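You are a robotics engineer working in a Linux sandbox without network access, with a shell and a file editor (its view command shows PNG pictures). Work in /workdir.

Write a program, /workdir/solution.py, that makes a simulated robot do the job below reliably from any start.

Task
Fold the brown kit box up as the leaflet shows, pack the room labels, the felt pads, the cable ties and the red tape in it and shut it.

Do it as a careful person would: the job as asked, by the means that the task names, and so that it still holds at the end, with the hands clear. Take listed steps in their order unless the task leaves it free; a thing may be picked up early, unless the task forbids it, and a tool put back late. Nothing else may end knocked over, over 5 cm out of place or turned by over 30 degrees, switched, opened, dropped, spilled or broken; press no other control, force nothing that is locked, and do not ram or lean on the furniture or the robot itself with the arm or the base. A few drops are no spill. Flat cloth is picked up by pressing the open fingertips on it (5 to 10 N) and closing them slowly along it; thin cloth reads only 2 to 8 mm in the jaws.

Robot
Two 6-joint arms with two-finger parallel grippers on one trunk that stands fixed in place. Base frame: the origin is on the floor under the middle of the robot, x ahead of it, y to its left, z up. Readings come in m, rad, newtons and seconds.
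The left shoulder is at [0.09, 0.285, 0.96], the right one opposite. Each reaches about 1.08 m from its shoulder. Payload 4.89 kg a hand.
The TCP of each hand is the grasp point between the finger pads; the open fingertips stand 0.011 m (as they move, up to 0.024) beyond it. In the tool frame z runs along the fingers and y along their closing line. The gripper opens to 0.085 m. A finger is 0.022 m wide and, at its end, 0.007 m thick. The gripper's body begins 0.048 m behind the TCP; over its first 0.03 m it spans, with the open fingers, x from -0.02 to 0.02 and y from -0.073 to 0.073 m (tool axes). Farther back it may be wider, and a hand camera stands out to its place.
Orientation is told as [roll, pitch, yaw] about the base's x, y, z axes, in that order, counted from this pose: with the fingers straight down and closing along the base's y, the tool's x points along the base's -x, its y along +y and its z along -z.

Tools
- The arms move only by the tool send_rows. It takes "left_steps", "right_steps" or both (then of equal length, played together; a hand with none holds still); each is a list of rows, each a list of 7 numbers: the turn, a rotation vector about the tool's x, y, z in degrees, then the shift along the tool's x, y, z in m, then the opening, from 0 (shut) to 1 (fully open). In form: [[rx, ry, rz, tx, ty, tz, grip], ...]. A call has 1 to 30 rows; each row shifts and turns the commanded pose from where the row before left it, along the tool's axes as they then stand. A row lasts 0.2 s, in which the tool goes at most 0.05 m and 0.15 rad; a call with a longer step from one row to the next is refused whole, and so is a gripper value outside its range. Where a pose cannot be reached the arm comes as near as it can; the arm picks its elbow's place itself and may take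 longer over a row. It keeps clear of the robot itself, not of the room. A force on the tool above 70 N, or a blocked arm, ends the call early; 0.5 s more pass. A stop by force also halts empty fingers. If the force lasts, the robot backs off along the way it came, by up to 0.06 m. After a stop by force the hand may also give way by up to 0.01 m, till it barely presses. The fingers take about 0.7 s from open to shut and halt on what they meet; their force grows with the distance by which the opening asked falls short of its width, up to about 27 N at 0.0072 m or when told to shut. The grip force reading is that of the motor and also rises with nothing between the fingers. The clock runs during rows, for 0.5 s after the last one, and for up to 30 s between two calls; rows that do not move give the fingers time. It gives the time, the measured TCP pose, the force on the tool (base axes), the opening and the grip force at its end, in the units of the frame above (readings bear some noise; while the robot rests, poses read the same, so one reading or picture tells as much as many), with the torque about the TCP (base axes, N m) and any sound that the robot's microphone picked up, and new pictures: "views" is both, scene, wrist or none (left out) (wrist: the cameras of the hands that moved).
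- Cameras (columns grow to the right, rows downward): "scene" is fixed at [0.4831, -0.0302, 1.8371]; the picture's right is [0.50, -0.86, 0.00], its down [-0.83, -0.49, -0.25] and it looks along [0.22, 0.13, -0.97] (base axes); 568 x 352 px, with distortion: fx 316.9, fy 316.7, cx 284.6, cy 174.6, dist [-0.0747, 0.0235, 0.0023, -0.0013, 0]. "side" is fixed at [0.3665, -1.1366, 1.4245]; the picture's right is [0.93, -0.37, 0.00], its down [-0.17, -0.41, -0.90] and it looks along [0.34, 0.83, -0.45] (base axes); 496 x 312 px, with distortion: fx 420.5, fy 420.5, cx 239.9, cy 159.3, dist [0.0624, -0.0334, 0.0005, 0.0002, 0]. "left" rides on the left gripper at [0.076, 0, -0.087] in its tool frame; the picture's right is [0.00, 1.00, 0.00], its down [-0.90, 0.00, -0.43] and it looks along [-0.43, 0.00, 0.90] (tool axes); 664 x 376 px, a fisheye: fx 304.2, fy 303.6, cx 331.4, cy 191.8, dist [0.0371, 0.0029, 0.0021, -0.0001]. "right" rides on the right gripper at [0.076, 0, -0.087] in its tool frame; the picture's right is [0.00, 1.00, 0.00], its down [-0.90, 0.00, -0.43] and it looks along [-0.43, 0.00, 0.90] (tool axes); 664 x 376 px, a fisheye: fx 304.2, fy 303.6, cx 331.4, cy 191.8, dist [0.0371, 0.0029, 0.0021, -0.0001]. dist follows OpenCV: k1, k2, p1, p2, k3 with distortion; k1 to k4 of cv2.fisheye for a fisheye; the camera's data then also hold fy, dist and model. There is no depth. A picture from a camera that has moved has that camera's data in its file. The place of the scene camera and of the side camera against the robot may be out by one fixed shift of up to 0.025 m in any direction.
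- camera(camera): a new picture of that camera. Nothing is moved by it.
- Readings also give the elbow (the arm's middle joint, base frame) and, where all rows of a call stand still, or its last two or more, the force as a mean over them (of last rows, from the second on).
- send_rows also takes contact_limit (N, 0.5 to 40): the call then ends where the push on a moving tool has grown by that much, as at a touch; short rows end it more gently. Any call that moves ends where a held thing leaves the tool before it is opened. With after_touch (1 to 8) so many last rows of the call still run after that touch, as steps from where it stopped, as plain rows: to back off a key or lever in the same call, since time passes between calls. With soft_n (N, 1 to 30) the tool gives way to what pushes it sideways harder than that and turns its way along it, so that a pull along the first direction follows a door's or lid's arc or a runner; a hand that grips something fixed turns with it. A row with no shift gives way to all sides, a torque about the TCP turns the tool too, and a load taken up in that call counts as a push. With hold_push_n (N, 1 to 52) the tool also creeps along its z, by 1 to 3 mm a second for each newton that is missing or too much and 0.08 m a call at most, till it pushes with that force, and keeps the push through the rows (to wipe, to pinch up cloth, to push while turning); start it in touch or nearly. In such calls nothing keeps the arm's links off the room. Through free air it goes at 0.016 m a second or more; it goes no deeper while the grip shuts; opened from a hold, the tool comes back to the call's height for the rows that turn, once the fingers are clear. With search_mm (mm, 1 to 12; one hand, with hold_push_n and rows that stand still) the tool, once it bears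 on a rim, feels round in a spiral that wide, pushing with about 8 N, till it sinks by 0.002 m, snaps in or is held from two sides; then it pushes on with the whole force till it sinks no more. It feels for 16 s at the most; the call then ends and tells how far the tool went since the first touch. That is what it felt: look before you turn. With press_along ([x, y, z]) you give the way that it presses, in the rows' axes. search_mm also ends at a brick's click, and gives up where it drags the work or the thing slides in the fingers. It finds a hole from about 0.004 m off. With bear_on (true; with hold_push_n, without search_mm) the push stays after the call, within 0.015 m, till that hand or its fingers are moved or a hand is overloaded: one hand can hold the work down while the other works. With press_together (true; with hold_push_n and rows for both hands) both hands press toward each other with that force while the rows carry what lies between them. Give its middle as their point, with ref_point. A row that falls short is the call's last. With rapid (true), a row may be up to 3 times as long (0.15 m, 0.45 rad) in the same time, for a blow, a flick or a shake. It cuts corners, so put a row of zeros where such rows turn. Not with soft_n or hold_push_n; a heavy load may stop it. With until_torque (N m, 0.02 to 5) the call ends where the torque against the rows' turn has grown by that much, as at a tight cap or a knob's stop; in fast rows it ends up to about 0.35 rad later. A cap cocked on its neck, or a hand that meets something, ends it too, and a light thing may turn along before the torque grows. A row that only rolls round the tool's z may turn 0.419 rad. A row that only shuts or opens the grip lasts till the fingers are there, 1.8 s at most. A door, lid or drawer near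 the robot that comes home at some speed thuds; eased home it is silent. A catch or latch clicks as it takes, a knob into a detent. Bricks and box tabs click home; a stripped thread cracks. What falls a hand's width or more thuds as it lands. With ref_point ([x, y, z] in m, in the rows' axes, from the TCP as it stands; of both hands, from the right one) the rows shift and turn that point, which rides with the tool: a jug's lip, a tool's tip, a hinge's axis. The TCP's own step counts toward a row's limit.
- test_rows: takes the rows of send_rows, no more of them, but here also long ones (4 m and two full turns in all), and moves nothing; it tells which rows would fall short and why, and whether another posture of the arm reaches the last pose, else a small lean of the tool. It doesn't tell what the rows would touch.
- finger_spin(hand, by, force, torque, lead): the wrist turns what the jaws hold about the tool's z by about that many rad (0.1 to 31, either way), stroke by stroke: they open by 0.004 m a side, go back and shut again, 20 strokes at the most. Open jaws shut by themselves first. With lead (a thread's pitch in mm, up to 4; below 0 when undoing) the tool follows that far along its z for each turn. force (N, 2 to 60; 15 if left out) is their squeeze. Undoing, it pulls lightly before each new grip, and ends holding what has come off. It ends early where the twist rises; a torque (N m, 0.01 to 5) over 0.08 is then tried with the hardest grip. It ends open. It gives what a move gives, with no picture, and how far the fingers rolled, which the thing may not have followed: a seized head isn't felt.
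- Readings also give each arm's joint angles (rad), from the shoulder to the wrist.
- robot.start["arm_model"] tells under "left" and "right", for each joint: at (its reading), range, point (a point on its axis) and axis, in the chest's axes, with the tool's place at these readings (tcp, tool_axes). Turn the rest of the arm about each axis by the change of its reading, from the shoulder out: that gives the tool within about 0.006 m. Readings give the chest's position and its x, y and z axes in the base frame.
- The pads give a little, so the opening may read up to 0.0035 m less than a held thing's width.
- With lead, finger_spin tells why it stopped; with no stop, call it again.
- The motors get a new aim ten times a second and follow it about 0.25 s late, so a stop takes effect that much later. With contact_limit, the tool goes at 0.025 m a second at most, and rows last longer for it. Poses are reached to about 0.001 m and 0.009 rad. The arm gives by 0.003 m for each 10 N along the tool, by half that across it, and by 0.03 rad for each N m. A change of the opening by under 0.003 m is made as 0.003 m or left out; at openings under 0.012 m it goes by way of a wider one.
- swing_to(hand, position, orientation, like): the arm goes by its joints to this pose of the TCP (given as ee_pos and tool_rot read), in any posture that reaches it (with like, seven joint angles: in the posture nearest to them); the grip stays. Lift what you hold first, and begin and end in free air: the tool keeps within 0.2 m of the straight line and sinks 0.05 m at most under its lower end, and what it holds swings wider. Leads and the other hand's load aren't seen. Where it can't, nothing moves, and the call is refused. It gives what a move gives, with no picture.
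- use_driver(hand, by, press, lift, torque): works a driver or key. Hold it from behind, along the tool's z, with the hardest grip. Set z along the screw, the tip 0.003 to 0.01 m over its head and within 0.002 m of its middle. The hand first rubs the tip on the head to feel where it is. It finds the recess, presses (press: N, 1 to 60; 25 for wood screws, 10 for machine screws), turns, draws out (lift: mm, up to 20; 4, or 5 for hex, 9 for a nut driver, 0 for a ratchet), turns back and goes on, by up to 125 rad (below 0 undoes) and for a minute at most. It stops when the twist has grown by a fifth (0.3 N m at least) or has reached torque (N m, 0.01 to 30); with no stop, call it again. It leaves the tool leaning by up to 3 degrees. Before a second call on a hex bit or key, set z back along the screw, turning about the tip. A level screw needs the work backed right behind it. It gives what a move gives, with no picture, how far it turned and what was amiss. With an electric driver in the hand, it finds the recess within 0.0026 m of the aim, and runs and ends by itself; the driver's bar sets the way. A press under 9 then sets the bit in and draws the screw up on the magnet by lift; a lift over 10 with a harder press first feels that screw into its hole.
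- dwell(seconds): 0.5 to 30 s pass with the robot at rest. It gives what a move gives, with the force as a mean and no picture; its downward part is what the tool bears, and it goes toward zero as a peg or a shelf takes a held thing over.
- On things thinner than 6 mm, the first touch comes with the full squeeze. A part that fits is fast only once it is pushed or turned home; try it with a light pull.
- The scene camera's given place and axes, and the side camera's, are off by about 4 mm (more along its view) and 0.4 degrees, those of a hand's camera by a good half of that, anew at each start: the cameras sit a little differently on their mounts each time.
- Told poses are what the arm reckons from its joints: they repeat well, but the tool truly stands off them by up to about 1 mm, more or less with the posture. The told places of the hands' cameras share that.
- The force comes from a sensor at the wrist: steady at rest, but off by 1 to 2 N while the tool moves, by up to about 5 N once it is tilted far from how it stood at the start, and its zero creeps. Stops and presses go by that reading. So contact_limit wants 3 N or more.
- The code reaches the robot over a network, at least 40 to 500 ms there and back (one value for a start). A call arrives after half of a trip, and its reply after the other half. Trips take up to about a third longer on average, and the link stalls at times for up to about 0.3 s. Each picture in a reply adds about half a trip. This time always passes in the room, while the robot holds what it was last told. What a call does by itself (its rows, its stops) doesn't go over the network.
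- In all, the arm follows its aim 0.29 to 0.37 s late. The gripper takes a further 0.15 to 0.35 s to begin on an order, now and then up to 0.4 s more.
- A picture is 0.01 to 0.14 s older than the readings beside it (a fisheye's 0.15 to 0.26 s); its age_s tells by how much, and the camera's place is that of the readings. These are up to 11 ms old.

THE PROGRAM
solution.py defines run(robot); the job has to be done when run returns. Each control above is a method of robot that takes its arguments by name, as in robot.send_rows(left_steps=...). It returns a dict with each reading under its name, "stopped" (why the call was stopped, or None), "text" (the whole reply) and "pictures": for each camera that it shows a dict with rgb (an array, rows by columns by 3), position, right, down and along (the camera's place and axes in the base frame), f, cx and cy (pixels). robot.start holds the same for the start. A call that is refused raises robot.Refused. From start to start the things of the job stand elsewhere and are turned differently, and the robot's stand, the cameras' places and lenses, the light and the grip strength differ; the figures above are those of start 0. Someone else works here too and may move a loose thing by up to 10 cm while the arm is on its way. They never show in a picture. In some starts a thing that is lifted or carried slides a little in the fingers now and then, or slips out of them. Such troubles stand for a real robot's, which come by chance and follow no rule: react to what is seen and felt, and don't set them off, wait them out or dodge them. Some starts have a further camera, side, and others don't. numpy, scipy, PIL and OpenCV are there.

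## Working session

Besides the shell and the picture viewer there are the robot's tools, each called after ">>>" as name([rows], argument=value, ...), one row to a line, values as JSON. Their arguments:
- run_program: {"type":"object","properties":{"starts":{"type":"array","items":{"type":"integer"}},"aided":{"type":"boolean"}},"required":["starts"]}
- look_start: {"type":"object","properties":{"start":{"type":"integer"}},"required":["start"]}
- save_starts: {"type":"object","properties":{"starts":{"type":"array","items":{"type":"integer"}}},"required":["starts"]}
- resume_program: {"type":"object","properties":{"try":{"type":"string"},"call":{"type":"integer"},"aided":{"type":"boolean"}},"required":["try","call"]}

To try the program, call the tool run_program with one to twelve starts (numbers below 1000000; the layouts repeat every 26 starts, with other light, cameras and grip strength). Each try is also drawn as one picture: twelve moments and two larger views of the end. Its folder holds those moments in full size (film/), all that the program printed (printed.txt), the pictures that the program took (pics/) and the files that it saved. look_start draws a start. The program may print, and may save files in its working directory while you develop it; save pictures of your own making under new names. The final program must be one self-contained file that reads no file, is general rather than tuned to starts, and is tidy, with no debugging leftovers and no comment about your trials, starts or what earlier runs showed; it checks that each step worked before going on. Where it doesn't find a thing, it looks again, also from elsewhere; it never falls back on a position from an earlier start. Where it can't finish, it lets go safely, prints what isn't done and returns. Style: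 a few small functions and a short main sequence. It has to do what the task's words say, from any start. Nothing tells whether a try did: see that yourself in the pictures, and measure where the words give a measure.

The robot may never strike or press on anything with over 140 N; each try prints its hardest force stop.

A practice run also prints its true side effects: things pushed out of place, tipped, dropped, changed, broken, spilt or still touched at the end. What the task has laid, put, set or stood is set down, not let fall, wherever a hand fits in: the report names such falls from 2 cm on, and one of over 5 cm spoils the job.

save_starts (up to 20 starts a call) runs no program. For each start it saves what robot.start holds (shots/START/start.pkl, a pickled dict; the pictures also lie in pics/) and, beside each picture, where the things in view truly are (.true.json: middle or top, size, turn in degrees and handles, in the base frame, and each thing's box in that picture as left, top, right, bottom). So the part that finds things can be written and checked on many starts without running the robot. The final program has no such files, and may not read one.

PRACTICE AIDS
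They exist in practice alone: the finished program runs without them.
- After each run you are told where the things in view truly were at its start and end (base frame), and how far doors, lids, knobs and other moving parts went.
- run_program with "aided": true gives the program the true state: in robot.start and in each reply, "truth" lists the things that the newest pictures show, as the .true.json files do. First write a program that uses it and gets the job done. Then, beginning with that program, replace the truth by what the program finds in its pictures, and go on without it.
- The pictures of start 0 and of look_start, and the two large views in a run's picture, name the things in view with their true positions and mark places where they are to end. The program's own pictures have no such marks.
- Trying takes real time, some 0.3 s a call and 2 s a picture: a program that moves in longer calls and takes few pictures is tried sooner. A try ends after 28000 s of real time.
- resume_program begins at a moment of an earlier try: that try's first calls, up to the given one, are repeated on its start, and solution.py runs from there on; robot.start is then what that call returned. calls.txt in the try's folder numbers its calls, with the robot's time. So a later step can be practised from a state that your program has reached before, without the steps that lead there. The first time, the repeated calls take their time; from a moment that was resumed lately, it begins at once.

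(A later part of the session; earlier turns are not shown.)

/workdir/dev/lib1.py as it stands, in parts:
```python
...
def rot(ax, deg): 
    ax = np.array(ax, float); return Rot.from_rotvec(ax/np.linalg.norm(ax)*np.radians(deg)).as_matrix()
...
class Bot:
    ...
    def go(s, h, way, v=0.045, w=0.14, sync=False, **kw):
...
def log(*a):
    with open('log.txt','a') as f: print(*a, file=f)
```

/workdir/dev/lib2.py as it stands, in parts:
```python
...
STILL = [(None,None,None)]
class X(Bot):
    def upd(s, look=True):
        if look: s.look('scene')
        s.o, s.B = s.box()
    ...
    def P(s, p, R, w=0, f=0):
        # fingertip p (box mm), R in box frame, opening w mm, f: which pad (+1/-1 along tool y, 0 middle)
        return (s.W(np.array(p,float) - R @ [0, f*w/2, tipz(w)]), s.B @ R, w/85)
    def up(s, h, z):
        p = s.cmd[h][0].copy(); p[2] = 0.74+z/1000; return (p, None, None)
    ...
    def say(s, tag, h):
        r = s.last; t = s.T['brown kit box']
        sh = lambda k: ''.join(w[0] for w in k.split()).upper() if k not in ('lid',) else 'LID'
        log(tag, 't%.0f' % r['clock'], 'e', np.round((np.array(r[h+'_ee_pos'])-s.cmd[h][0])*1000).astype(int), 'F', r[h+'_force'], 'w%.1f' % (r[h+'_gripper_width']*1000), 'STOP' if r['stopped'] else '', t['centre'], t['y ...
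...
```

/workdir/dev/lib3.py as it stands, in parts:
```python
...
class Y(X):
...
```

```bash
cd /workdir; cat > dev/e14.py <<'E'
def run(robot):
    b = Y(robot); b.upd(); h='right'
    def drag(N, d, turn, y=60):
        b.upd()
        b.go(h, [b.P((0,y,100),V,85), b.P((0,y,14),V,85)]+STILL*3); f0=np.array(b.last[h+'_force'])
        b.go(h, [b.P((0,y,-10),V,85)], v=0.003, contact_limit=4); b.say('touch',h)
        F=b.last[h+'_force'][2]-f0[2]
        b.go(h, [(b.cmd[h][0]-[0,0,(N-F)*0.0005],None,None)]+STILL*3); b.say('press',h)
        o0=b.o.copy(); p=b.cmd[h][0]; T=rot([0,0,1],turn)
        want=o0+(p-o0)+np.array(d)+T@(o0-p); 
        b.go(h, [(p+np.array(d)/2, rot([0,0,1],turn/2)@b.cmd[h][1], None)], v=0.01, w=0.05); b.say('half',h)
        b.go(h, [(p+d, rot([0,0,1],turn/2)@b.cmd[h][1], None)]+STILL*2, v=0.01, w=0.05); b.say('moved',h); log('want', want)
        b.go(h, [b.up(h,100)], sync=True, views='wrist'); b.say('off',h)
    drag(8, [-0.05,0,0], 0); drag(15, [0,0.04,0], 20); drag(25, [0.03,-0.03,0], -30); drag(15,[0.03,0,0],10,y=0)
E
cat dev/lib1.py dev/lib2.py dev/lib3.py dev/e14.py > solution.py
```

```text
(no output)
```

>>> run_program(starts=[14], aided=true)

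```text
start 14: the program ran to its end; ended at 46 s after 32 calls; force stops 0; side effects: none; picture: runs/039_start14/film.png
truly, at the start (base frame, m): brown kit box middle [0.792, -0.118, 0.741], turned 177.0 degrees; room labels middle [0.895, 0.31, 0.753], turned -87.0 degrees; brown kit box inside top [0.791, -0.12, 0.743], turned 177.0 degrees; felt pads middle [0.828, 0.255, 0.754], turned -95.0 degrees; cable ties middle [0.7, 0.295, 0.753], turned -88.0 degrees; red tape middle [0.767, 0.32, 0.753], turned -90.0 degrees; brown kit box right back ear middle [0.662, -0.224, 0.741], turned to 0.0 degrees (shut 90.0, open 0.0); brown kit box right side middle [0.668, -0.112, 0.741], turned to 0.0 degrees (shut 90.0, open 0.0); brown kit box right lid wing middle [0.666, -0.339, 0.741], turned to 0.0 degrees (shut 90.0, open 0.0); brown kit box right front ear middle [0.674, 0.001, 0.741], turned to -0.0 degrees (shut 90.0, open 0.0); goods tray middle [0.8, 0.285, 0.746], turned -90.0 degrees
truly, at the end (base frame, m): brown kit box middle [0.799, -0.105, 0.741], turned -179.0 degrees; room labels middle [0.895, 0.31, 0.753], turned -87.0 degrees; brown kit box inside top [0.799, -0.107, 0.743], turned -179.0 degrees; felt pads middle [0.828, 0.255, 0.754], turned -95.0 degrees; cable ties middle [0.7, 0.295, 0.753], turned -88.0 degrees; red tape middle [0.767, 0.32, 0.753], turned -90.0 degrees; brown kit box back wall middle [0.801, -0.22, 0.742], turned to 0.0 degrees (shut 90.0, open 0.0); brown kit box front wall middle [0.798, 0.009, 0.742], turned to 0.1 degrees (shut 90.0, open 0.0); brown kit box left side middle [0.923, -0.104, 0.742], turned to 0.2 degrees (shut 90.0, open 0.0); brown kit box right side middle [0.675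, -0.107, 0.742], turned to 0.4 degrees (shut 90.0, open 0.0); brown kit box wall top middle [0.797, 0.04, 0.742], turned to 0.0 degrees (shut 90.0, open 0.0); brown kit box left back ear middle [0.925, -0.216, 0.742], turned to 0.3 degrees (shut 90.0, open 0.0); brown kit box left front ear middle [0.922, 0.009, 0.742], turned to 0.0 degrees (shut 90.0, open 0.0); brown kit box right back ear middle [0.677, -0.22, 0.742], turned to 0.3 degrees (shut 90.0, open 0.0); brown kit box right front ear middle [0.674, 0.005, 0.742], turned to 0.0 degrees (shut 90.0, open 0.0); brown kit box inner wall middle [0.797, 0.07, 0.742], turned to 0.0 degrees (shut 90.0, open 0.0)
truly, parts that move: brown kit box right back ear turns from 90 (shut) to 0 (open) degrees: 0 at the start, 0 to 0.3 on the way, 0.3 at the end; brown kit box right side turns from 90 (shut) to 0 (open) degrees: 0 at the start, 0 to 0.4 on the way, 0.4 at the end; brown kit box right lid wing turns from 90 (shut) to 0 (open) degrees: 0 at the start, 0 to 0 on the way, 0 at the end; brown kit box right front ear turns from 90 (shut) to 0 (open) degrees: -0 at the start, -0 to -0 on the way, 0 at the end; brown kit box back wall turns from 90 (shut) to 0 (open) degrees: -0 at the start, -0 to -0 on the way, 0 at the end; brown kit box left back ear turns from 90 (shut) to 0 (open) degrees: 0 at the start, 0 to 0.3 on the way, 0.3 at the end; brown kit box left side turns from 90 (shut) to 0 (open) degrees: 0 at the start, 0 to 0.2 on the way, 0.2 at the end; brown kit box lid turns from 90 (shut) to 0 (open) degrees: 0 at the start, 0 to 0 on the way, -0 at the end
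```

```bash
cd /workdir; dev/lg 200
```

```text
runs/039_start14
touch t6 e [0 0 0] F [0.1, 0.3, 0.8] w85.1 STOP [0.792, -0.118, 0.741] 177.0 0  
press t7 e [0 0 3] F [-1.3, 0.2, 5.7] w85.1  [0.792, -0.118, 0.741] 177.0 0  
half t9 e [2 0 3] F [3.2, -0.9, 6.5] w85.8  [0.776, -0.118, 0.741] 177.0 0  
moved t10 e [2 1 3] F [4.0, -0.2, 7.3] w85.8  [0.759, -0.117, 0.741] 177.0 0  
want [ 0.742 -0.118  0.74 ]
off t12 e [0 0 0] F [0.2, 0.2, -0.7] w85.1  [0.759, -0.117, 0.741] 177.0 0  
touch t16 e [0 0 0] F [-0.7, -0.2, 1.6] w85.1 STOP [0.759, -0.117, 0.741] 177.0 0  
press t17 e [0 1 6] F [-4.4, -1.2, 14.1] w85.8  [0.759, -0.117, 0.741] 177.0 0  
half t19 e [ 0 -2  5] F [-0.9, -4.8, 11.0] w86.4  [0.758, -0.108, 0.741] 180.0 0  
moved t21 e [ 1 -2  5] F [-2.2, -4.4, 11.9] w86.8  [0.758, -0.095, 0.741] -177.0 0  
want [ 0.7381 -0.0794  0.74  ]
!! stopped in row 3 (right hand): the held thing left the tool; the comma 
off t23 e [0 0 0] F [0.0, 0.0, -0.2] w85.1  [0.758, -0.095, 0.741] -177.0 0  
touch t27 e [0 0 0] F [0.5, 0.1, 1.8] w85.1 STOP [0.758, -0.095, 0.741] -177.0 0  
press t29 e [ 0  0 11] F [-7.6, -2.2, 24.9] w85.8  [0.758, -0.095, 0.741] -177.0 0  
half t30 e [0 3 9] F [-6.3, 5.4, 18.9] w87.8  [0.766, -0.098, 0.741] -179.0 0  
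moved t33 e [-1  2  7] F [-5.2, 4.4, 16.2] w87.8  [0.776, -0.105, 0.741] 179.0 0  
want [ 0.8182 -0.1315  0.74  ]
!! stopped in row 3 (right hand): the held thing left the tool; the comma 
off t35 e [0 0 0] F [0.4, 0.1, -0.3] w85.1  [0.777, -0.105, 0.741] 179.0 0  
touch t40 e [0 0 0] F [-0.6, -0.4, 1.2] w85.1 STOP [0.777, -0.105, 0.741] 179.0 0  
press t41 e [0 0 7] F [-4.2, -1.0, 13.9] w85.8  [0.777, -0.105, 0.741] 179.0 0  
half t42 e [-1  1  6] F [-5.5, -0.3, 13.2] w87.1  [0.788, -0.105, 0.741] -180.0 0  
moved t44 e [0 1 5] F [-4.7, 0.1, 9.9] w87.8  [0.799, -0.105, 0.741] -179.0 0  
want [ 0.8069 -0.105   0.74  ]
!! stopped in row 3 (right hand): the held thing left the tool; the comma 
off t46 e [0 0 0] F [0.3, 0.3, -0.2] w85.1  [0.799, -0.105, 0.741] -179.0 0  
32 46.2 s send_rows
```

```bash
cd /workdir; ls; ls dev; wc -l dev/*.py; cat dev/lib1.py
```

```text
dev
pics
runs
shots
solution.py
start0
view
cam.py
e1.py
e10.py
e11.py
e12.py
e13.py
e14.py
e2.py
e3.py
e4.py
e5.py
e6.py
e7.py
e8.py
e9.py
lg
lib0.py
lib1.py
lib2.py
lib3.py
ls.py
mont.py
o1.py
o2.py
   13 dev/cam.py
    7 dev/e1.py
   14 dev/e10.py
   26 dev/e11.py
   21 dev/e12.py
   15 dev/e13.py
   14 dev/e14.py
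   29 dev/e2.py
   25 dev/e3.py
   11 dev/e4.py
   22 dev/e5.py
    9 dev/e6.py
   15 dev/e7.py
    3 dev/e8.py
   13 dev/e9.py
   31 dev/lib0.py
   75 dev/lib1.py
  111 dev/lib2.py
   94 dev/lib3.py
    7 dev/ls.py
   16 dev/mont.py
   18 dev/o1.py
   17 dev/o2.py
  606 total
import numpy as np, cv2, json, pickle
from scipy.spatial.transform import Rotation as Rot
np.set_printoptions(precision=4, suppress=True, linewidth=200)
R0 = np.diag([-1.0, 1.0, -1.0])
def rpy2R(rpy): return Rot.from_euler('xyz', rpy).as_matrix() @ R0
def R2rpy(R): return Rot.from_matrix(R @ R0.T).as_euler('xyz')
def rot(ax, deg): 
    ax = np.array(ax, float); return Rot.from_rotvec(ax/np.linalg.norm(ax)*np.radians(deg)).as_matrix()
def axes(z, x):
    z = np.array(z, float); z /= np.linalg.norm(z); x = np.array(x, float); x -= z*(x@z); x /= np.linalg.norm(x)
    return np.column_stack([x, np.cross(z, x), z])
class Bot:
    def __init__(s, robot):
        s.r = robot; s.last = robot.start; s.T = {}
        s.grip = {h: min(1.0, robot.start[h+'_gripper_width']/0.085) for h in ('left','right')}
        s.cmd = {h: s.meas(h) for h in ('left','right')}
        s.note(robot.start)
    def note(s, r):
        for t in r.get('truth') or []: s.T[t['name'].replace('brown kit box ','')] = t
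    def meas(s, h): return np.array(s.last[h+'_ee_pos']), rpy2R(s.last[h+'_tool_rot'])
    def rows(s, h, way, v=0.045, w=0.14):
        p, R = s.cmd[h]; out = []
        for (q, Q, g) in way:
            q = p if q is None else np.array(q, float); Q = R if Q is None else Q
            g = s.grip[h] if g is None else g
            rv = Rot.from_matrix(R.T @ Q).as_rotvec()
            n = max(1, int(np.ceil(max(np.linalg.norm(q-p)/v, np.linalg.norm(rv)/w))))
            d = (q-p)/n
            for i in range(n):
                out.append([*np.degrees(rv/n), *(R.T @ d), g])
                R = R @ Rot.from_rotvec(rv/n).as_matrix()
            p = q; s.grip[h] = g
        s.cmd[h] = (p, R)
        return [[float(x) for x in r] for r in out]
    def go(s, h, way, v=0.045, w=0.14, sync=False, **kw):
        views = kw.pop('views', 'none')
        p, R = s.cmd[h]; g0 = s.grip[h]; T = []
        for (q, Q, g) in way:
            q = p if q is None else np.array(q, float); Q = R if Q is None else Q; g = g0 if g is None else g
            rv = Rot.from_matrix(R.T @ Q).as_rotvec()
            n = max(1, int(np.ceil(max(np.linalg.norm(q-p)/v, np.linalg.norm(rv)/w)-1e-6)))
            T += [(p+(q-p)*i/n, R@Rot.from_rotvec(rv*i/n).as_matrix(), g) for i in range(1,n+1)]
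            p, R, g0 = q, Q, g
        while T:
            part, T = T[:29], T[29:]
            s.last = s.r.send_rows(**{h+'_steps': s.rows(h, part, 0.049, 0.149)}, views='none' if T else views, **kw)
            s.note(s.last); st = s.last['stopped']
            if st or 'out of reach' in s.last['text']:
                s.cmd[h] = s.meas(h)
                if st and 'as much as was asked' in st: break
                log('!!', (st or '')[:70], extra(s.last))
                if st and 'held thing left' in st: T = part[int(st.split()[3])-1:] + T
                else: raise SystemExit
        if sync: s.cmd[h] = s.meas(h)
        return s.last
    def feel(s, h, d, f, step=0.001, most=0.02):
        d = np.array(d, float); still = [(None,None,None)]*3
        f0 = np.array(s.go(h, still)[h+'_force'])
        for k in range(int(most/step)):
            r = s.go(h, [(s.cmd[h][0]+d*step,None,None)]+still)
            F = (f0-r[h+'_force']) @ d
            if F > f: return F
        return None
    def look(s, *cams):
        for c in cams: s.note(s.r.camera(camera=c))
    def ang(s): return {k: t['now'] for k, t in s.T.items() if 'now' in t and abs(t['now']) > 0.5}
    def box(s):
        t = s.T['brown kit box']; return np.array(t['centre'][:2]+[0.74]), rot([0,0,1], t['yaw'])
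    def say(s, tag, h):
        r = s.last; t = s.T['brown kit box']
        log(tag, 't%.0f' % r['clock'], 'err', np.round((np.array(r[h+'_ee_pos'])-s.cmd[h][0])*1000,1), 'F', r[h+'_force'], 'w', r[h+'_gripper_width'], 'STOP' if r['stopped'] else '', t['centre'], t['yaw'], t['tilt'], s.ang(), extra(r))
def extra(r):
    return [l for l in r['text'].split('\n') if not l.startswith(('clock','left_','right_','chest','left joints','right joints','stopped in row'))and l.strip()][:3] or ''
def log(*a):
    with open('log.txt','a') as f: print(*a, file=f)
```

```bash
cd /workdir; cat dev/lib2.py; echo ------; cat dev/e7.py; echo -----; cat dev/e10.py
```

```text
PAN = {  # parent, hinge point, outward direction
 'right side': (None,(96.5,0),(1,0)), 'left side': (None,(-96.5,0),(-1,0)),
 'right front ear': ('right side',(0,-83.2),(0,-1)), 'right back ear': ('right side',(0,83.2),(0,1)),
 'left front ear': ('left side',(0,-83.2),(0,-1)), 'left back ear': ('left side',(0,83.2),(0,1)),
 'front wall': (None,(0,-86.5),(0,-1)), 'wall top': ('front wall',(0,-141.5),(0,-1)), 'inner wall': ('wall top',(0,-148.3),(0,-1)),
 'back wall': (None,(0,86.5),(0,1)), 'lid': ('back wall',(0,141.5),(0,1)), 'lid flap': ('lid',(0,304.5),(0,1)),
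 'right lid wing': ('lid',(92,0),(1,0)), 'left lid wing': ('lid',(-92,0),(-1,0))}
def fk(name, A):
    if name is None: return np.eye(3), np.zeros(3)
    par, p, u = PAN[name]; R, t = fk(par, A)
    Q = rot(np.cross([*u,0],[0,0,1]), A.get(name,0)); p = np.array([*p,1.5])
    return R @ Q, t + R @ (p - Q @ p)
def on(name, A, x, y, z=1.5):
    R, t = fk(name, A); return t + R @ [x,y,z]
def tipz(w): return np.sqrt(57.15**2-(w/2-5.5)**2)-32.8
STILL = [(None,None,None)]
class X(Bot):
    def upd(s, look=True):
        if look: s.look('scene')
        s.o, s.B = s.box()
    def W(s, p): return s.o + s.B @ np.array(p, float)/1000
    def P(s, p, R, w=0, f=0):
        # fingertip p (box mm), R in box frame, opening w mm, f: which pad (+1/-1 along tool y, 0 middle)
        return (s.W(np.array(p,float) - R @ [0, f*w/2, tipz(w)]), s.B @ R, w/85)
    def up(s, h, z):
        p = s.cmd[h][0].copy(); p[2] = 0.74+z/1000; return (p, None, None)
    def hold(s, h, x, y, z, xd, N=38, z0=3):
        R = axes(z, xd)
        s.go(h, [s.P((x,y,130),R), s.P((x,y,z0+12),R)]+STILL*3); f0 = np.array(s.last[h+'_force'])
        s.go(h, [s.P((x,y,z0-10),R)], v=0.003, contact_limit=4)
        for k in range(3):
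            F = np.array(s.last[h+'_force'])-f0; d = (F - [0,0,N])*[0.00025,0.00025,0.00045]
            s.go(h, [(s.cmd[h][0]+d/2,None,None),(s.cmd[h][0]+d,None,None)]+STILL*2)
        s.say('hold', h)
    def release(s, h):
        s.go(h, [(s.cmd[h][0]+[0,0,0.03],None,None), s.up(h,130)]+STILL*2, sync=True)
    def say(s, tag, h):
        r = s.last; t = s.T['brown kit box']
        sh = lambda k: ''.join(w[0] for w in k.split()).upper() if k not in ('lid',) else 'LID'
        log(tag, 't%.0f' % r['clock'], 'e', np.round((np.array(r[h+'_ee_pos'])-s.cmd[h][0])*1000).astype(int), 'F', r[h+'_force'], 'w%.1f' % (r[h+'_gripper_width']*1000), 'STOP' if r['stopped'] else '', t['centre'], t['yaw'], t['tilt'], ' '.join('%s=%.0f' % (sh(k), v) for k, v in s.ang().items() if k not in s.hide), extra(r))
    hide = ()
    def side(s, h, name, y, xd, edge=151, top=148, pre=6, dwell=10):
        par, p, u = PAN[name]; u = np.array([*u,0.]); p = np.array([*p,1.5]); t = np.cross([0,0,1],u)
        p = p + y*np.abs(t); L = edge - abs(p@u)
        R = axes(-0.05*u-[0,0,1], xd); f = np.sign(R[:,1]@u)
        Z = np.array([0,0,1.])
        pt = lambda r, z: s.P(p+u*r+Z*(z-1.5), R, 85, f)
        arc = lambda a, r, n=0, dz=0: pt(r*np.cos(np.radians(a))+n*np.sin(np.radians(a)), 1.5+dz+r*np.sin(np.radians(a))-n*np.cos(np.radians(a)))
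        s.go(h, [pt(L+8,110), pt(L+8,12)])
        for k in range(3):
            s.go(h, [pt(L+7,4), pt(L+6,-3)]+[pt(r,-3) for r in np.linspace(L+3,L-pre,3)]+STILL*2); s.say('edge', h)
            s.go(h, [pt(L-pre,10)]+STILL*3); s.say('lift', h)
            if (s.B@u)@s.last[h+'_force'] > 2.5: break
            s.go(h, [pt(L+8,12)], views='scene'); s.upd(0)
        else: raise SystemError('no lift')
        s.go(h, [arc(a,L-pre,0,-2) for a in range(18,61,6)])
        s.go(h, [arc(a,L-9.5,1.5) for a in np.linspace(70,top,12)]+STILL*2); s.dwell(dwell); s.say('over', h)
        s.go(h, [arc(a,L-9.5,1.5) for a in np.linspace(top,70,7)]+[pt(25,50), pt(25,110)], views='scene'); s.say('free', h)
    def ear(s, h, sx, sy, w=22):
        def sweep(e, r, z=17):
            c, n = np.cos(np.radians(e)), np.sin(np.radians(e))
            d = np.array([-sx*n, sy*c, 0]); m = np.array([sx*c, sy*n, 0])
            return s.P(np.array([sx*96.5, sy*83.2, z])+r*d+12.5*m, axes(-0.09*c*m-[0,0,1], [sx*np.cos(np.radians(max(e,30))), sy*np.sin(np.radians(max(e,30))), 0]))
        R = axes([0,0,-1], [0,sy,0]); f = -np.sign(R[0,1])*sx
        A = lambda x, y, w, z=17: s.P((sx*x, sy*y, z), R, w, f)
        s.go(h, [sweep(-22,42,100)]+STILL*3+[sweep(-22,42)]+[sweep(e,44) for e in (-10,0,10,20)]+STILL); s.say('ear', h)
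        s.go(h, [sweep(e,44-(e-20)*0.2) for e in range(28,93,8)]+STILL); s.say(' e90', h)
        s.go(h, [A(70,94,30), A(74,92,60), A(74,58,60), A(74,58,40), A(98-w,58,w)]+STILL*2, v=0.012); s.dwell(8); s.say(' d', h)
        s.go(h, [A(72,58,45), A(70,58,60)]+STILL*2+[A(70,100,60), A(70,100,60,100)], v=0.02, views='wrist'); s.say('free', h)
    def shift(s, h, x, y, yaw):
        R = axes([0,0,-1], [0,1,0])
        s.go(h, [s.P((108,0,110),R,70), s.P((108,0,25),R,70), s.P((96.5,0,18),R,40)]+STILL*2+[s.P((96.5,0,14),R,0)]+STILL*5); s.say('pinch', h)
        s.o, s.B = np.array([x,y,0.74]), rot([0,0,1], yaw)
        s.go(h, [s.P((96.5,0,15),R,0)]+STILL, v=0.01, w=0.04); s.say('moved', h)
        s.go(h, [s.P((102,0,20),R,60)]+STILL*3+[s.P((102,0,110),R,60)]); s.say('free', h)
    def park(s, h):
        sy = 1 if h == 'right' else -1
        s.go(h, [s.up(h,150), s.P((30,sy*280,170), axes([0,0,-1],[0,sy,0]))])
    def front(s, h):
        u = np.array([0,-1.,0]); Z = np.array([0,0,1.])
        R = axes(-0.05*u-Z, [1,0,0]); f = np.sign(R[:,1]@u)
        pt = lambda y, z: s.P((0,y,z), R, 85, f)
        s.go(h, [pt(-209,110), pt(-209,12)])
        for k in range(3):
            s.go(h, [pt(-208,4), pt(-207,-3)]+[pt(r,-3) for r in np.linspace(-204,-195,3)]+STILL*2); s.say('edge', h)
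            s.go(h, [pt(-195,10)]+STILL*3); s.say('lift', h)
            if (s.B@u)@s.last[h+'_force'] > 2: break
            s.go(h, [pt(-209,12)], views='scene'); s.upd(0)
        else: raise SystemError('no lift')
        arc = lambda a, r, dz=0: pt(-145-r*np.cos(np.radians(a)), 1.5+dz+r*np.sin(np.radians(a)))
        s.go(h, [arc(a,50,-2) for a in range(18,61,6)]+STILL*2); s.say('arc', h)
        s.go(h, [arc(a,52,-1) for a in (68,76,84)]+STILL*2); s.say('arc', h)
        s.go(h, [arc(a,55,-1) for a in (70,55,40)]+[pt(-210,45)], v=0.015); s.say('free', h)
        V = axes(-Z, [1,0,0])
        pv = lambda y, z, w: s.P((0,y,z), V, w, f)
        s.go(h, [pv(-205,45,70)]+STILL*2+[pv(-205,12,70), pv(-190,12,60), pv(-170,20,40), pv(-155,25,15), pv(-148,26,0)]+STILL*4, v=0.01); s.say('pinch', h)
        def carry(a, g=0):
            t = a/6; R = rot([1,0,0], -t) @ V
            return s.P(np.array([0,-86.5-60.5*np.cos(np.radians(a)), 1.5+60.5*np.sin(np.radians(a))]) - R[:,2]*24.5, R, g)
        for a in (30,60,90):
            s.go(h, [carry(x) for x in np.linspace(a-24,a,5)]+STILL*2); s.say('carry', h)
        s.go(h, [carry(x) for x in (75,60,50)]+[carry(50,50)]+STILL*3+[s.up(h,160)], v=0.015, views='wrist'); s.say('free', h)
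    def roll(s, h):
        def pt(y, z, al=30, w=45):
            R = rot([1,0,0], al) @ axes([0,0,-1], [1,0,0]); return s.P((0,y,z), R, w, np.sign(R[1,1]))
        s.go(h, [pt(-175,140), pt(-175,76)]+STILL*2)
        for q in [(-125,82),(-95,85),(-70,80),(-49,68),(-46.7,58,20,44),(-50.4,41.3,5,38),(-55,34,0,33),(-62,28.7,0,26.5),(-70,25,0,18),(-78,23.5,0,10),(-83,23.5,0,0)]:
            s.go(h, [pt(*q)]+STILL*2, v=0.008); s.say(str(q), h)
        s.go(h, STILL*3+[pt(-68,22,0,30)]+STILL*3+[pt(-68,110,0,30)], views='both'); s.say('free', h)
    def dwell(s, t):
        if t: s.last = s.r.dwell(seconds=t); s.note(s.last)
------
def run(robot):
    b = X(robot); b.upd()
    b.hold('left', 0, -55, [0,0.42,-1], [0,-1,0]); b.upd()
    b.side('right', 'right side', 50, [0,1,0]); b.upd(0)
    b.release('left'); b.park('left')
    b.shift('right', 0.735, -0.06, 180); b.park('right'); b.upd()
    b.hold('left', 0, -55, [0,0.42,-1], [0,-1,0]); b.upd()
    b.side('right', 'left side', 50, [0,1,0]); b.upd(0)
    b.ear('right', 1, 1, 16); b.upd(0)
    b.ear('right', -1, 1, 16); b.upd(0)
    b.park('right'); b.release('left'); b.park('left')
    b.hold('right', 0, 45, [0,-0.42,-1], [0,1,0]); b.upd()
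    b.ear('left', 1, -1, 16); b.upd(0)
    b.ear('left', -1, -1, 16); b.upd()
    b.front('left'); b.upd(); b.roll('left')
-----
def run(robot):
    b = X(robot); b.grip['left']=0; b.upd(); b.look('left'); b.say('start','left')
    b.hide=('right back ear','left back ear')
    def pt(z, al, w=12, y=-82.5):
        R = rot([0,1,0], al) @ axes([0,0,-1], [1,0,0]); return b.P((-10,y,z), R, w)
    b.go('left', [(None,None,14/85)]+STILL*4); b.say('loose', 'left')
    b.go('left', [pt(27,20,14), pt(30,46,14), pt(16,46,14)]+STILL*2); b.say('lean', 'left')
    b.go('left', [pt(16,46,9.3)]+STILL*4); b.say('snug', 'left')
    for z in np.arange(10,-20,-2.5):
        b.go('left', [pt(z,46,9.3)]+STILL*3); b.say('down %.0f' % z, 'left')
        if b.last['left_force'][2] > 58: break
    b.dwell(8); b.say('dwell', 'left')
    b.go('left', [pt(30,46,9.3), pt(30,46,30)]+STILL*4); b.say('open', 'left')
    b.go('left', [pt(30,0,30), b.up('left',160)], views='both'); b.say('free', 'left')
```

```bash
cd /workdir; cat dev/lib3.py; echo ------; cat dev/e13.py; echo -----; cat dev/cam.py; cat dev/mont.py; cat dev/lg
```

```text
def cs(a): return np.array([0, np.cos(np.radians(a)), np.sin(np.radians(a))])
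V = axes([0,0,-1],[1,0,0]); H = np.array([0,86.5,1.5])
class Y(X):
    def flap(s, h, name, y, xd, edge, top, pre=6, dwell=10, w2=35, lift=True):
        par, p, u = PAN[name]; u = np.array([*u,0.]); p = np.array([*p,1.5]); t = np.cross([0,0,1],u)
        p = p + y*np.abs(t); L = edge - abs(p@u)
        R = axes(-0.05*u-[0,0,1], xd); f = np.sign(R[:,1]@u)
        Z = np.array([0,0,1.])
        pt = lambda r, z, w=85: s.P(p+u*r+Z*(z-1.5), R, w, f)
        arc = lambda a, r, n=0, dz=0, w=85: pt(r*np.cos(np.radians(a))+n*np.sin(np.radians(a)), 1.5+dz+r*np.sin(np.radians(a))-n*np.cos(np.radians(a)), w)
        s.go(h, [pt(L+8,110), pt(L+8,12)])
        if lift:
            for k in range(3):
                s.go(h, [pt(L+7,4), pt(L+6,-3)]+[pt(r,-3) for r in np.linspace(L+3,L-pre,3)]+STILL*2); s.say('edge', h)
                s.go(h, [pt(L-pre,10)]+STILL*3); s.say('lift', h)
                if (s.B@u)@s.last[h+'_force'] > 2.5: break
                s.go(h, [pt(L+8,12)], views='scene'); s.upd(0)
            else: raise SystemError('no lift')
            s.go(h, [arc(a,L-pre,0,-2) for a in range(18,61,6)]); s.say('60', h)
        else: s.go(h, [pt(L+8,5), pt(L-12,5)]+[arc(a,L-11,1.5) for a in (20,35,50,60)], v=0.02)
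        s.go(h, [arc(a,L-9.5,1.5,0,w) for a, w in zip(np.linspace(70,top,14), np.interp(np.linspace(70,top,14),[80,130],[85,w2]))]+STILL*2); s.dwell(dwell); s.say('over', h)
        s.go(h, [arc(a,L-9.5,1.5,0,w2) for a in np.linspace(top,top*0.5,7)]+[pt(L*np.cos(np.radians(top*0.5))+12,55,w2), pt(L*np.cos(np.radians(top*0.5))+12,110,w2)], views='wrist'); s.say('free', h)
    def grab_front(s, x=0, lean=0):
        R = rot([0,1,0], lean) @ V; s.front_at = lambda w, d=0: s.P(np.array([x,-83,28])-R[:,2]*d, R, w)
        s.go('left', [s.front_at(40,110), s.front_at(40)]+STILL*2+[s.front_at(0)]+STILL*5); s.say('fw','left')
    def drop_front(s):
        s.go('left', [s.front_at(28)]+STILL*3+[s.front_at(28,130)]); s.say('out','left')
    def back(s, h='right'):
        u = np.array([0,1.,0]); Z = np.array([0,0,1.])
        R = axes(-0.05*u-Z, [1,0,0]); f = np.sign(R[:,1]@u)
        pt = lambda y, z: s.P((0,y,z), R, 85, f)
        s.go(h, [pt(357,110), pt(357,12)])
        for k in range(3):
            s.go(h, [pt(356,4), pt(355,-3)]+[pt(r,-3) for r in np.linspace(352,343,3)]+STILL*2); s.say('edge', h)
            s.go(h, [pt(343,10)]+STILL*3); s.say('lift', h)
            if (s.B@u)@s.last[h+'_force'] > 2: break
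            s.go(h, [pt(357,12)], views='scene'); s.upd(0)
        else: raise SystemError('no lift')
        arc = lambda a, r, dz=0: pt(304.5+r*np.cos(np.radians(a)), 1.5+dz+r*np.sin(np.radians(a)))
        s.go(h, [arc(a,38.5,-2) for a in range(18,61,6)]+STILL*2); s.say('arc', h)
        pv = lambda y, z, w: s.P((0,y,z), V, w, f)
        s.go(h, [pv(306+35*np.cos(np.radians(a)),1.5+35*np.sin(np.radians(a)),w) for a, w in ((68,85),(76,70),(84,55),(90,40))]+[pv(307,20,30)]+STILL+[pv(306,20,0)]+STILL*4, v=0.01); s.say('pinch', h)
        def carry(a, g=0):
            t = a/6; R = rot([1,0,0], t) @ V
            return s.P(H+216.5*cs(a) - R[:,2]*18.5, R, g)
        for a in (30,60,90):
            s.go(h, [carry(x) for x in np.linspace(a-24,a,5)]+STILL*2); s.say('carry', h)
        s.look('side', 'scene'); s.say('up', h)
        s.go(h, [carry(x) for x in np.linspace(84,0,15)]+STILL*2, views='wrist'); s.say('down', h)
    def raise_lid(s):
        Q = axes(-cs(50), [0,1,0]); up = cs(140)
        def tip(bw, lid, r): return s.P(H+55*cs(bw)+r*cs(bw+lid)-2*cs(bw+lid+90)-11*up, Q)
        def wedge(bw, lid): return s.P(H+55*cs(bw)+163*cs(bw+lid)-13*up-20*cs(50), Q)
        s.go('right', [s.P((0,380,150),Q), s.P((0,360,9),Q), s.P((0,318,9),Q)]+STILL*2, v=0.03); s.say('under','right')
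        s.go('right', [wedge(bw,lid) for bw, lid in ((9,0),(20,3),(28,6),(36,9))]+STILL*2, v=0.03); s.say('wedge','right')
        s.go('right', [tip(bw,10,r) for bw,r in ((45,140),(55,135),(65,130),(75,125),(82,120),(90,120))]+[tip(90,25,120), tip(90,38,120)], v=0.03)
        s.dwell(8); s.say('dwell','right')
        s.go('right', [tip(90,20,120)]+[tip(bw,10,120) for bw in (90,75,60,45)]+[s.P((0,340,130),Q)], views='both'); s.say('back','right')
    def shut(s):
        s.grab_front(45, 45)
        Hl = H+[0,0,55]
        def upper(bw, lid, r, el):
            Q = axes(-cs(el), [1,0,0]); e = bw+lid
            return s.P(H+55*cs(bw)+r*cs(e)-(2+7*max(0,np.sin(np.radians(el+90-e))))*cs(e+90), Q, 85, -np.sign(Q[1,1]))
        def lower(el, y=89, z=48):
            Q = axes(-cs(el), [1,0,0]); return s.P((0,y,z), Q, 85, np.sign(Q[1,1]))
        Q = axes(-cs(30), [1,0,0])
        s.go('right', [s.P((0,330,150),Q,85), upper(40,10,100,30)]+STILL); s.say('behind','right')
        s.go('right', [upper(*q) for q in ((55,12,100,30),(70,14,95,35),(82,16,90,40),(90,22,85,45),(90,35,80,50),(90,48,78,54))]+[lower(57)]+STILL*2, v=0.02, views='wrist'); s.say('straddle','right')
        s.drop_front(); s.look('side','scene'); s.say('left off','right')
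        T = axes(-cs(103), [0,-1,0])
        def K(phi, be): return s.P(Hl+163*cs(180-phi)+28*cs(180-phi+be)+1.5*cs(90-phi+be)-11*cs(13), T)
        s.go('left', [s.P((60,-150,190),T), K(32,25)]+STILL*2, views='wrist'); s.say('over flap','left')
        for q in ((28,55),(27,70),(27,85),(27,98),(25,106),(20,106),(16,106),(13,106)):
            s.go('left', [K(*q)]+STILL*2, v=0.008); s.say('tuck %d %d' % q,'left')
        s.go('right', [lower(68)]+STILL*2, w=0.05); s.say('follow','right')
        s.go('left', [s.P((0,-105,70),T), s.P((0,-105,125),T), s.P((0,-55,125),T)]+STILL*2, v=0.02, views='both'); s.say('off','left')
        for z in (85,75,65,60,57,54):
            s.go('left', [s.P((0,-55,z+2.5),T)]+STILL*2, v=0.01); s.say('press %d' % z,'left')
        s.go('left', [s.P((0,-55,65),T), s.P((0,-130,170),T)]+STILL*2, v=0.02, views='both'); s.say('left free','left')
        s.go('right', [lower(68,100,55), lower(68,160,150)]+STILL*2, v=0.02, views='both'); s.say('right free','right')
        s.dwell(20); s.look('side','scene'); s.say('end','right')
    def pack(s):
        for name, x, y, w, turn in (('felt pads',-42,27,45,0),('red tape',-35,-32,54,90),('room labels',42,29,45,0),('cable ties',42,-28,30,0)):
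            t = s.T[name]; yaw = (t['yaw']-90)%180+90 if name != 'red tape' else 180
            if name == 'red tape': yaw = 90
            a = np.radians(yaw); G = axes([0,0,-1],[np.cos(a),np.sin(a),0]); c = np.array(t['centre'])
            at = lambda z, g: (np.array([c[0],c[1],0.744+(z+tipz(w))/1000]), G, g/85)
            s.go('left', [s.up('left',170), at(120,w+24), at(6,w+24)]+STILL*2+[at(6,0)]+STILL*4); s.say('grip '+name,'left')
            R = rot([0,0,1],-turn) @ V
            put = lambda z, g: (s.P((x,y,z),R,w)[0], s.B@R, g/85)
            s.go('left', [at(110,0), put(110,0), put(30,0)]); s.go('left', [put(9.5,0)]+STILL*2, v=0.01); s.say('put','left')
            s.go('left', [put(9.5,w+9)]+STILL*3+[put(120,w+9)], views='wrist'); s.say('free','left')
            log(name, np.round(s.B.T@(np.array(s.T[name]['centre'])-s.o)*1000), s.T[name]['yaw'])
------
def run(robot):
    b = Y(robot); b.upd()
    b.hide=('right back ear','left back ear','right front ear','left front ear','front wall','wall top','inner wall','right side','left side')
    b.grab_front()
    b.release('right'); b.go('right', [b.P((0,330,150), V)], views='both'); b.upd(0)
    b.back()
    b.drop_front(); b.look('side','scene'); b.say('tipped?','left')
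    b.hold('left', 0, 175, [0,0.55,-1], [0,-1,0])
    b.go('right', [(None,None,0.6)]+STILL*3+[b.up('right',130)], views='both'); b.say('let go','right')
    b.flap('right', 'left lid wing', 266, [0,1,0], 140, 156)
    b.flap('right', 'right lid wing', 266, [0,1,0], 140, 156)
    b.flap('right', 'lid flap', 0, [1,0,0], 349, 105, dwell=0, lift=False, w2=60)
    b.release('left'); b.upd(); b.look('side'); b.say('lid free','left')
    b.go('left', [b.up('left',150)]); b.grab_front(45,45); b.raise_lid(); b.drop_front(); b.upd(); b.look('left')
    b.pack(); b.upd(); b.look('side'); b.shut()
-----
def project(c, P):
    P = np.asarray(P, float) - np.asarray(c['position'])
    x, y, z = P @ np.asarray(c['right']), P @ np.asarray(c['down']), P @ np.asarray(c['along'])
    k = c['dist']
    if c['model'] == 'fisheye':
        r = np.hypot(x, y) + 1e-12; t = np.arctan2(r, z); t2 = t*t
        s = t*(1+t2*(k[0]+t2*(k[1]+t2*(k[2]+t2*k[3]))))/r
        u, v = x*s, y*s
    else:
        z = np.maximum(z, 1e-3); x, y = x/z, y/z; r2 = x*x+y*y
        s = 1+r2*(k[0]+r2*(k[1]+r2*k[4]))
        u = x*s+2*k[2]*x*y+k[3]*(r2+2*x*x); v = y*s+k[2]*(r2+2*y*y)+2*k[3]*x*y
    return np.stack([c['f']*u+c['cx'], c['fy']*v+c['cy']], -1)
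import sys,cv2,numpy as np
# usage: mont.py out cols scale [flip] files...
out,cols,sc=sys.argv[1],int(sys.argv[2]),float(sys.argv[3]); fs=sys.argv[4:]
flip=fs[0]=='flip'
if flip: fs=fs[1:]
a=[]
for f in fs:
    im=cv2.imread(f)
    if flip: im=im[::-1,::-1].copy()
    im=cv2.resize(im,None,fx=sc,fy=sc,interpolation=cv2.INTER_AREA if sc<1 else cv2.INTER_CUBIC)
    cv2.putText(im,f.split('/')[-1][:-4],(4,14),0,0.5,(0,255,255),1)
    a.append(im)
H=max(i.shape[0] for i in a);W=max(i.shape[1] for i in a)
a=[np.pad(i,((0,H-i.shape[0]),(0,W-i.shape[1]),(0,0))) for i in a]
while len(a)%cols: a.append(a[0]*0)
cv2.imwrite(out,np.vstack([np.hstack(a[i:i+cols]) for i in range(0,len(a),cols)]))
#!/bin/bash
cd /workdir; n=$(ls runs | tail -1 | cut -d_ -f1); for d in runs/${n}_*; do echo $d; cut -c1-${1:-170} $d/log.txt; tail -1 $d/calls.txt | cut -c1-100; done
```

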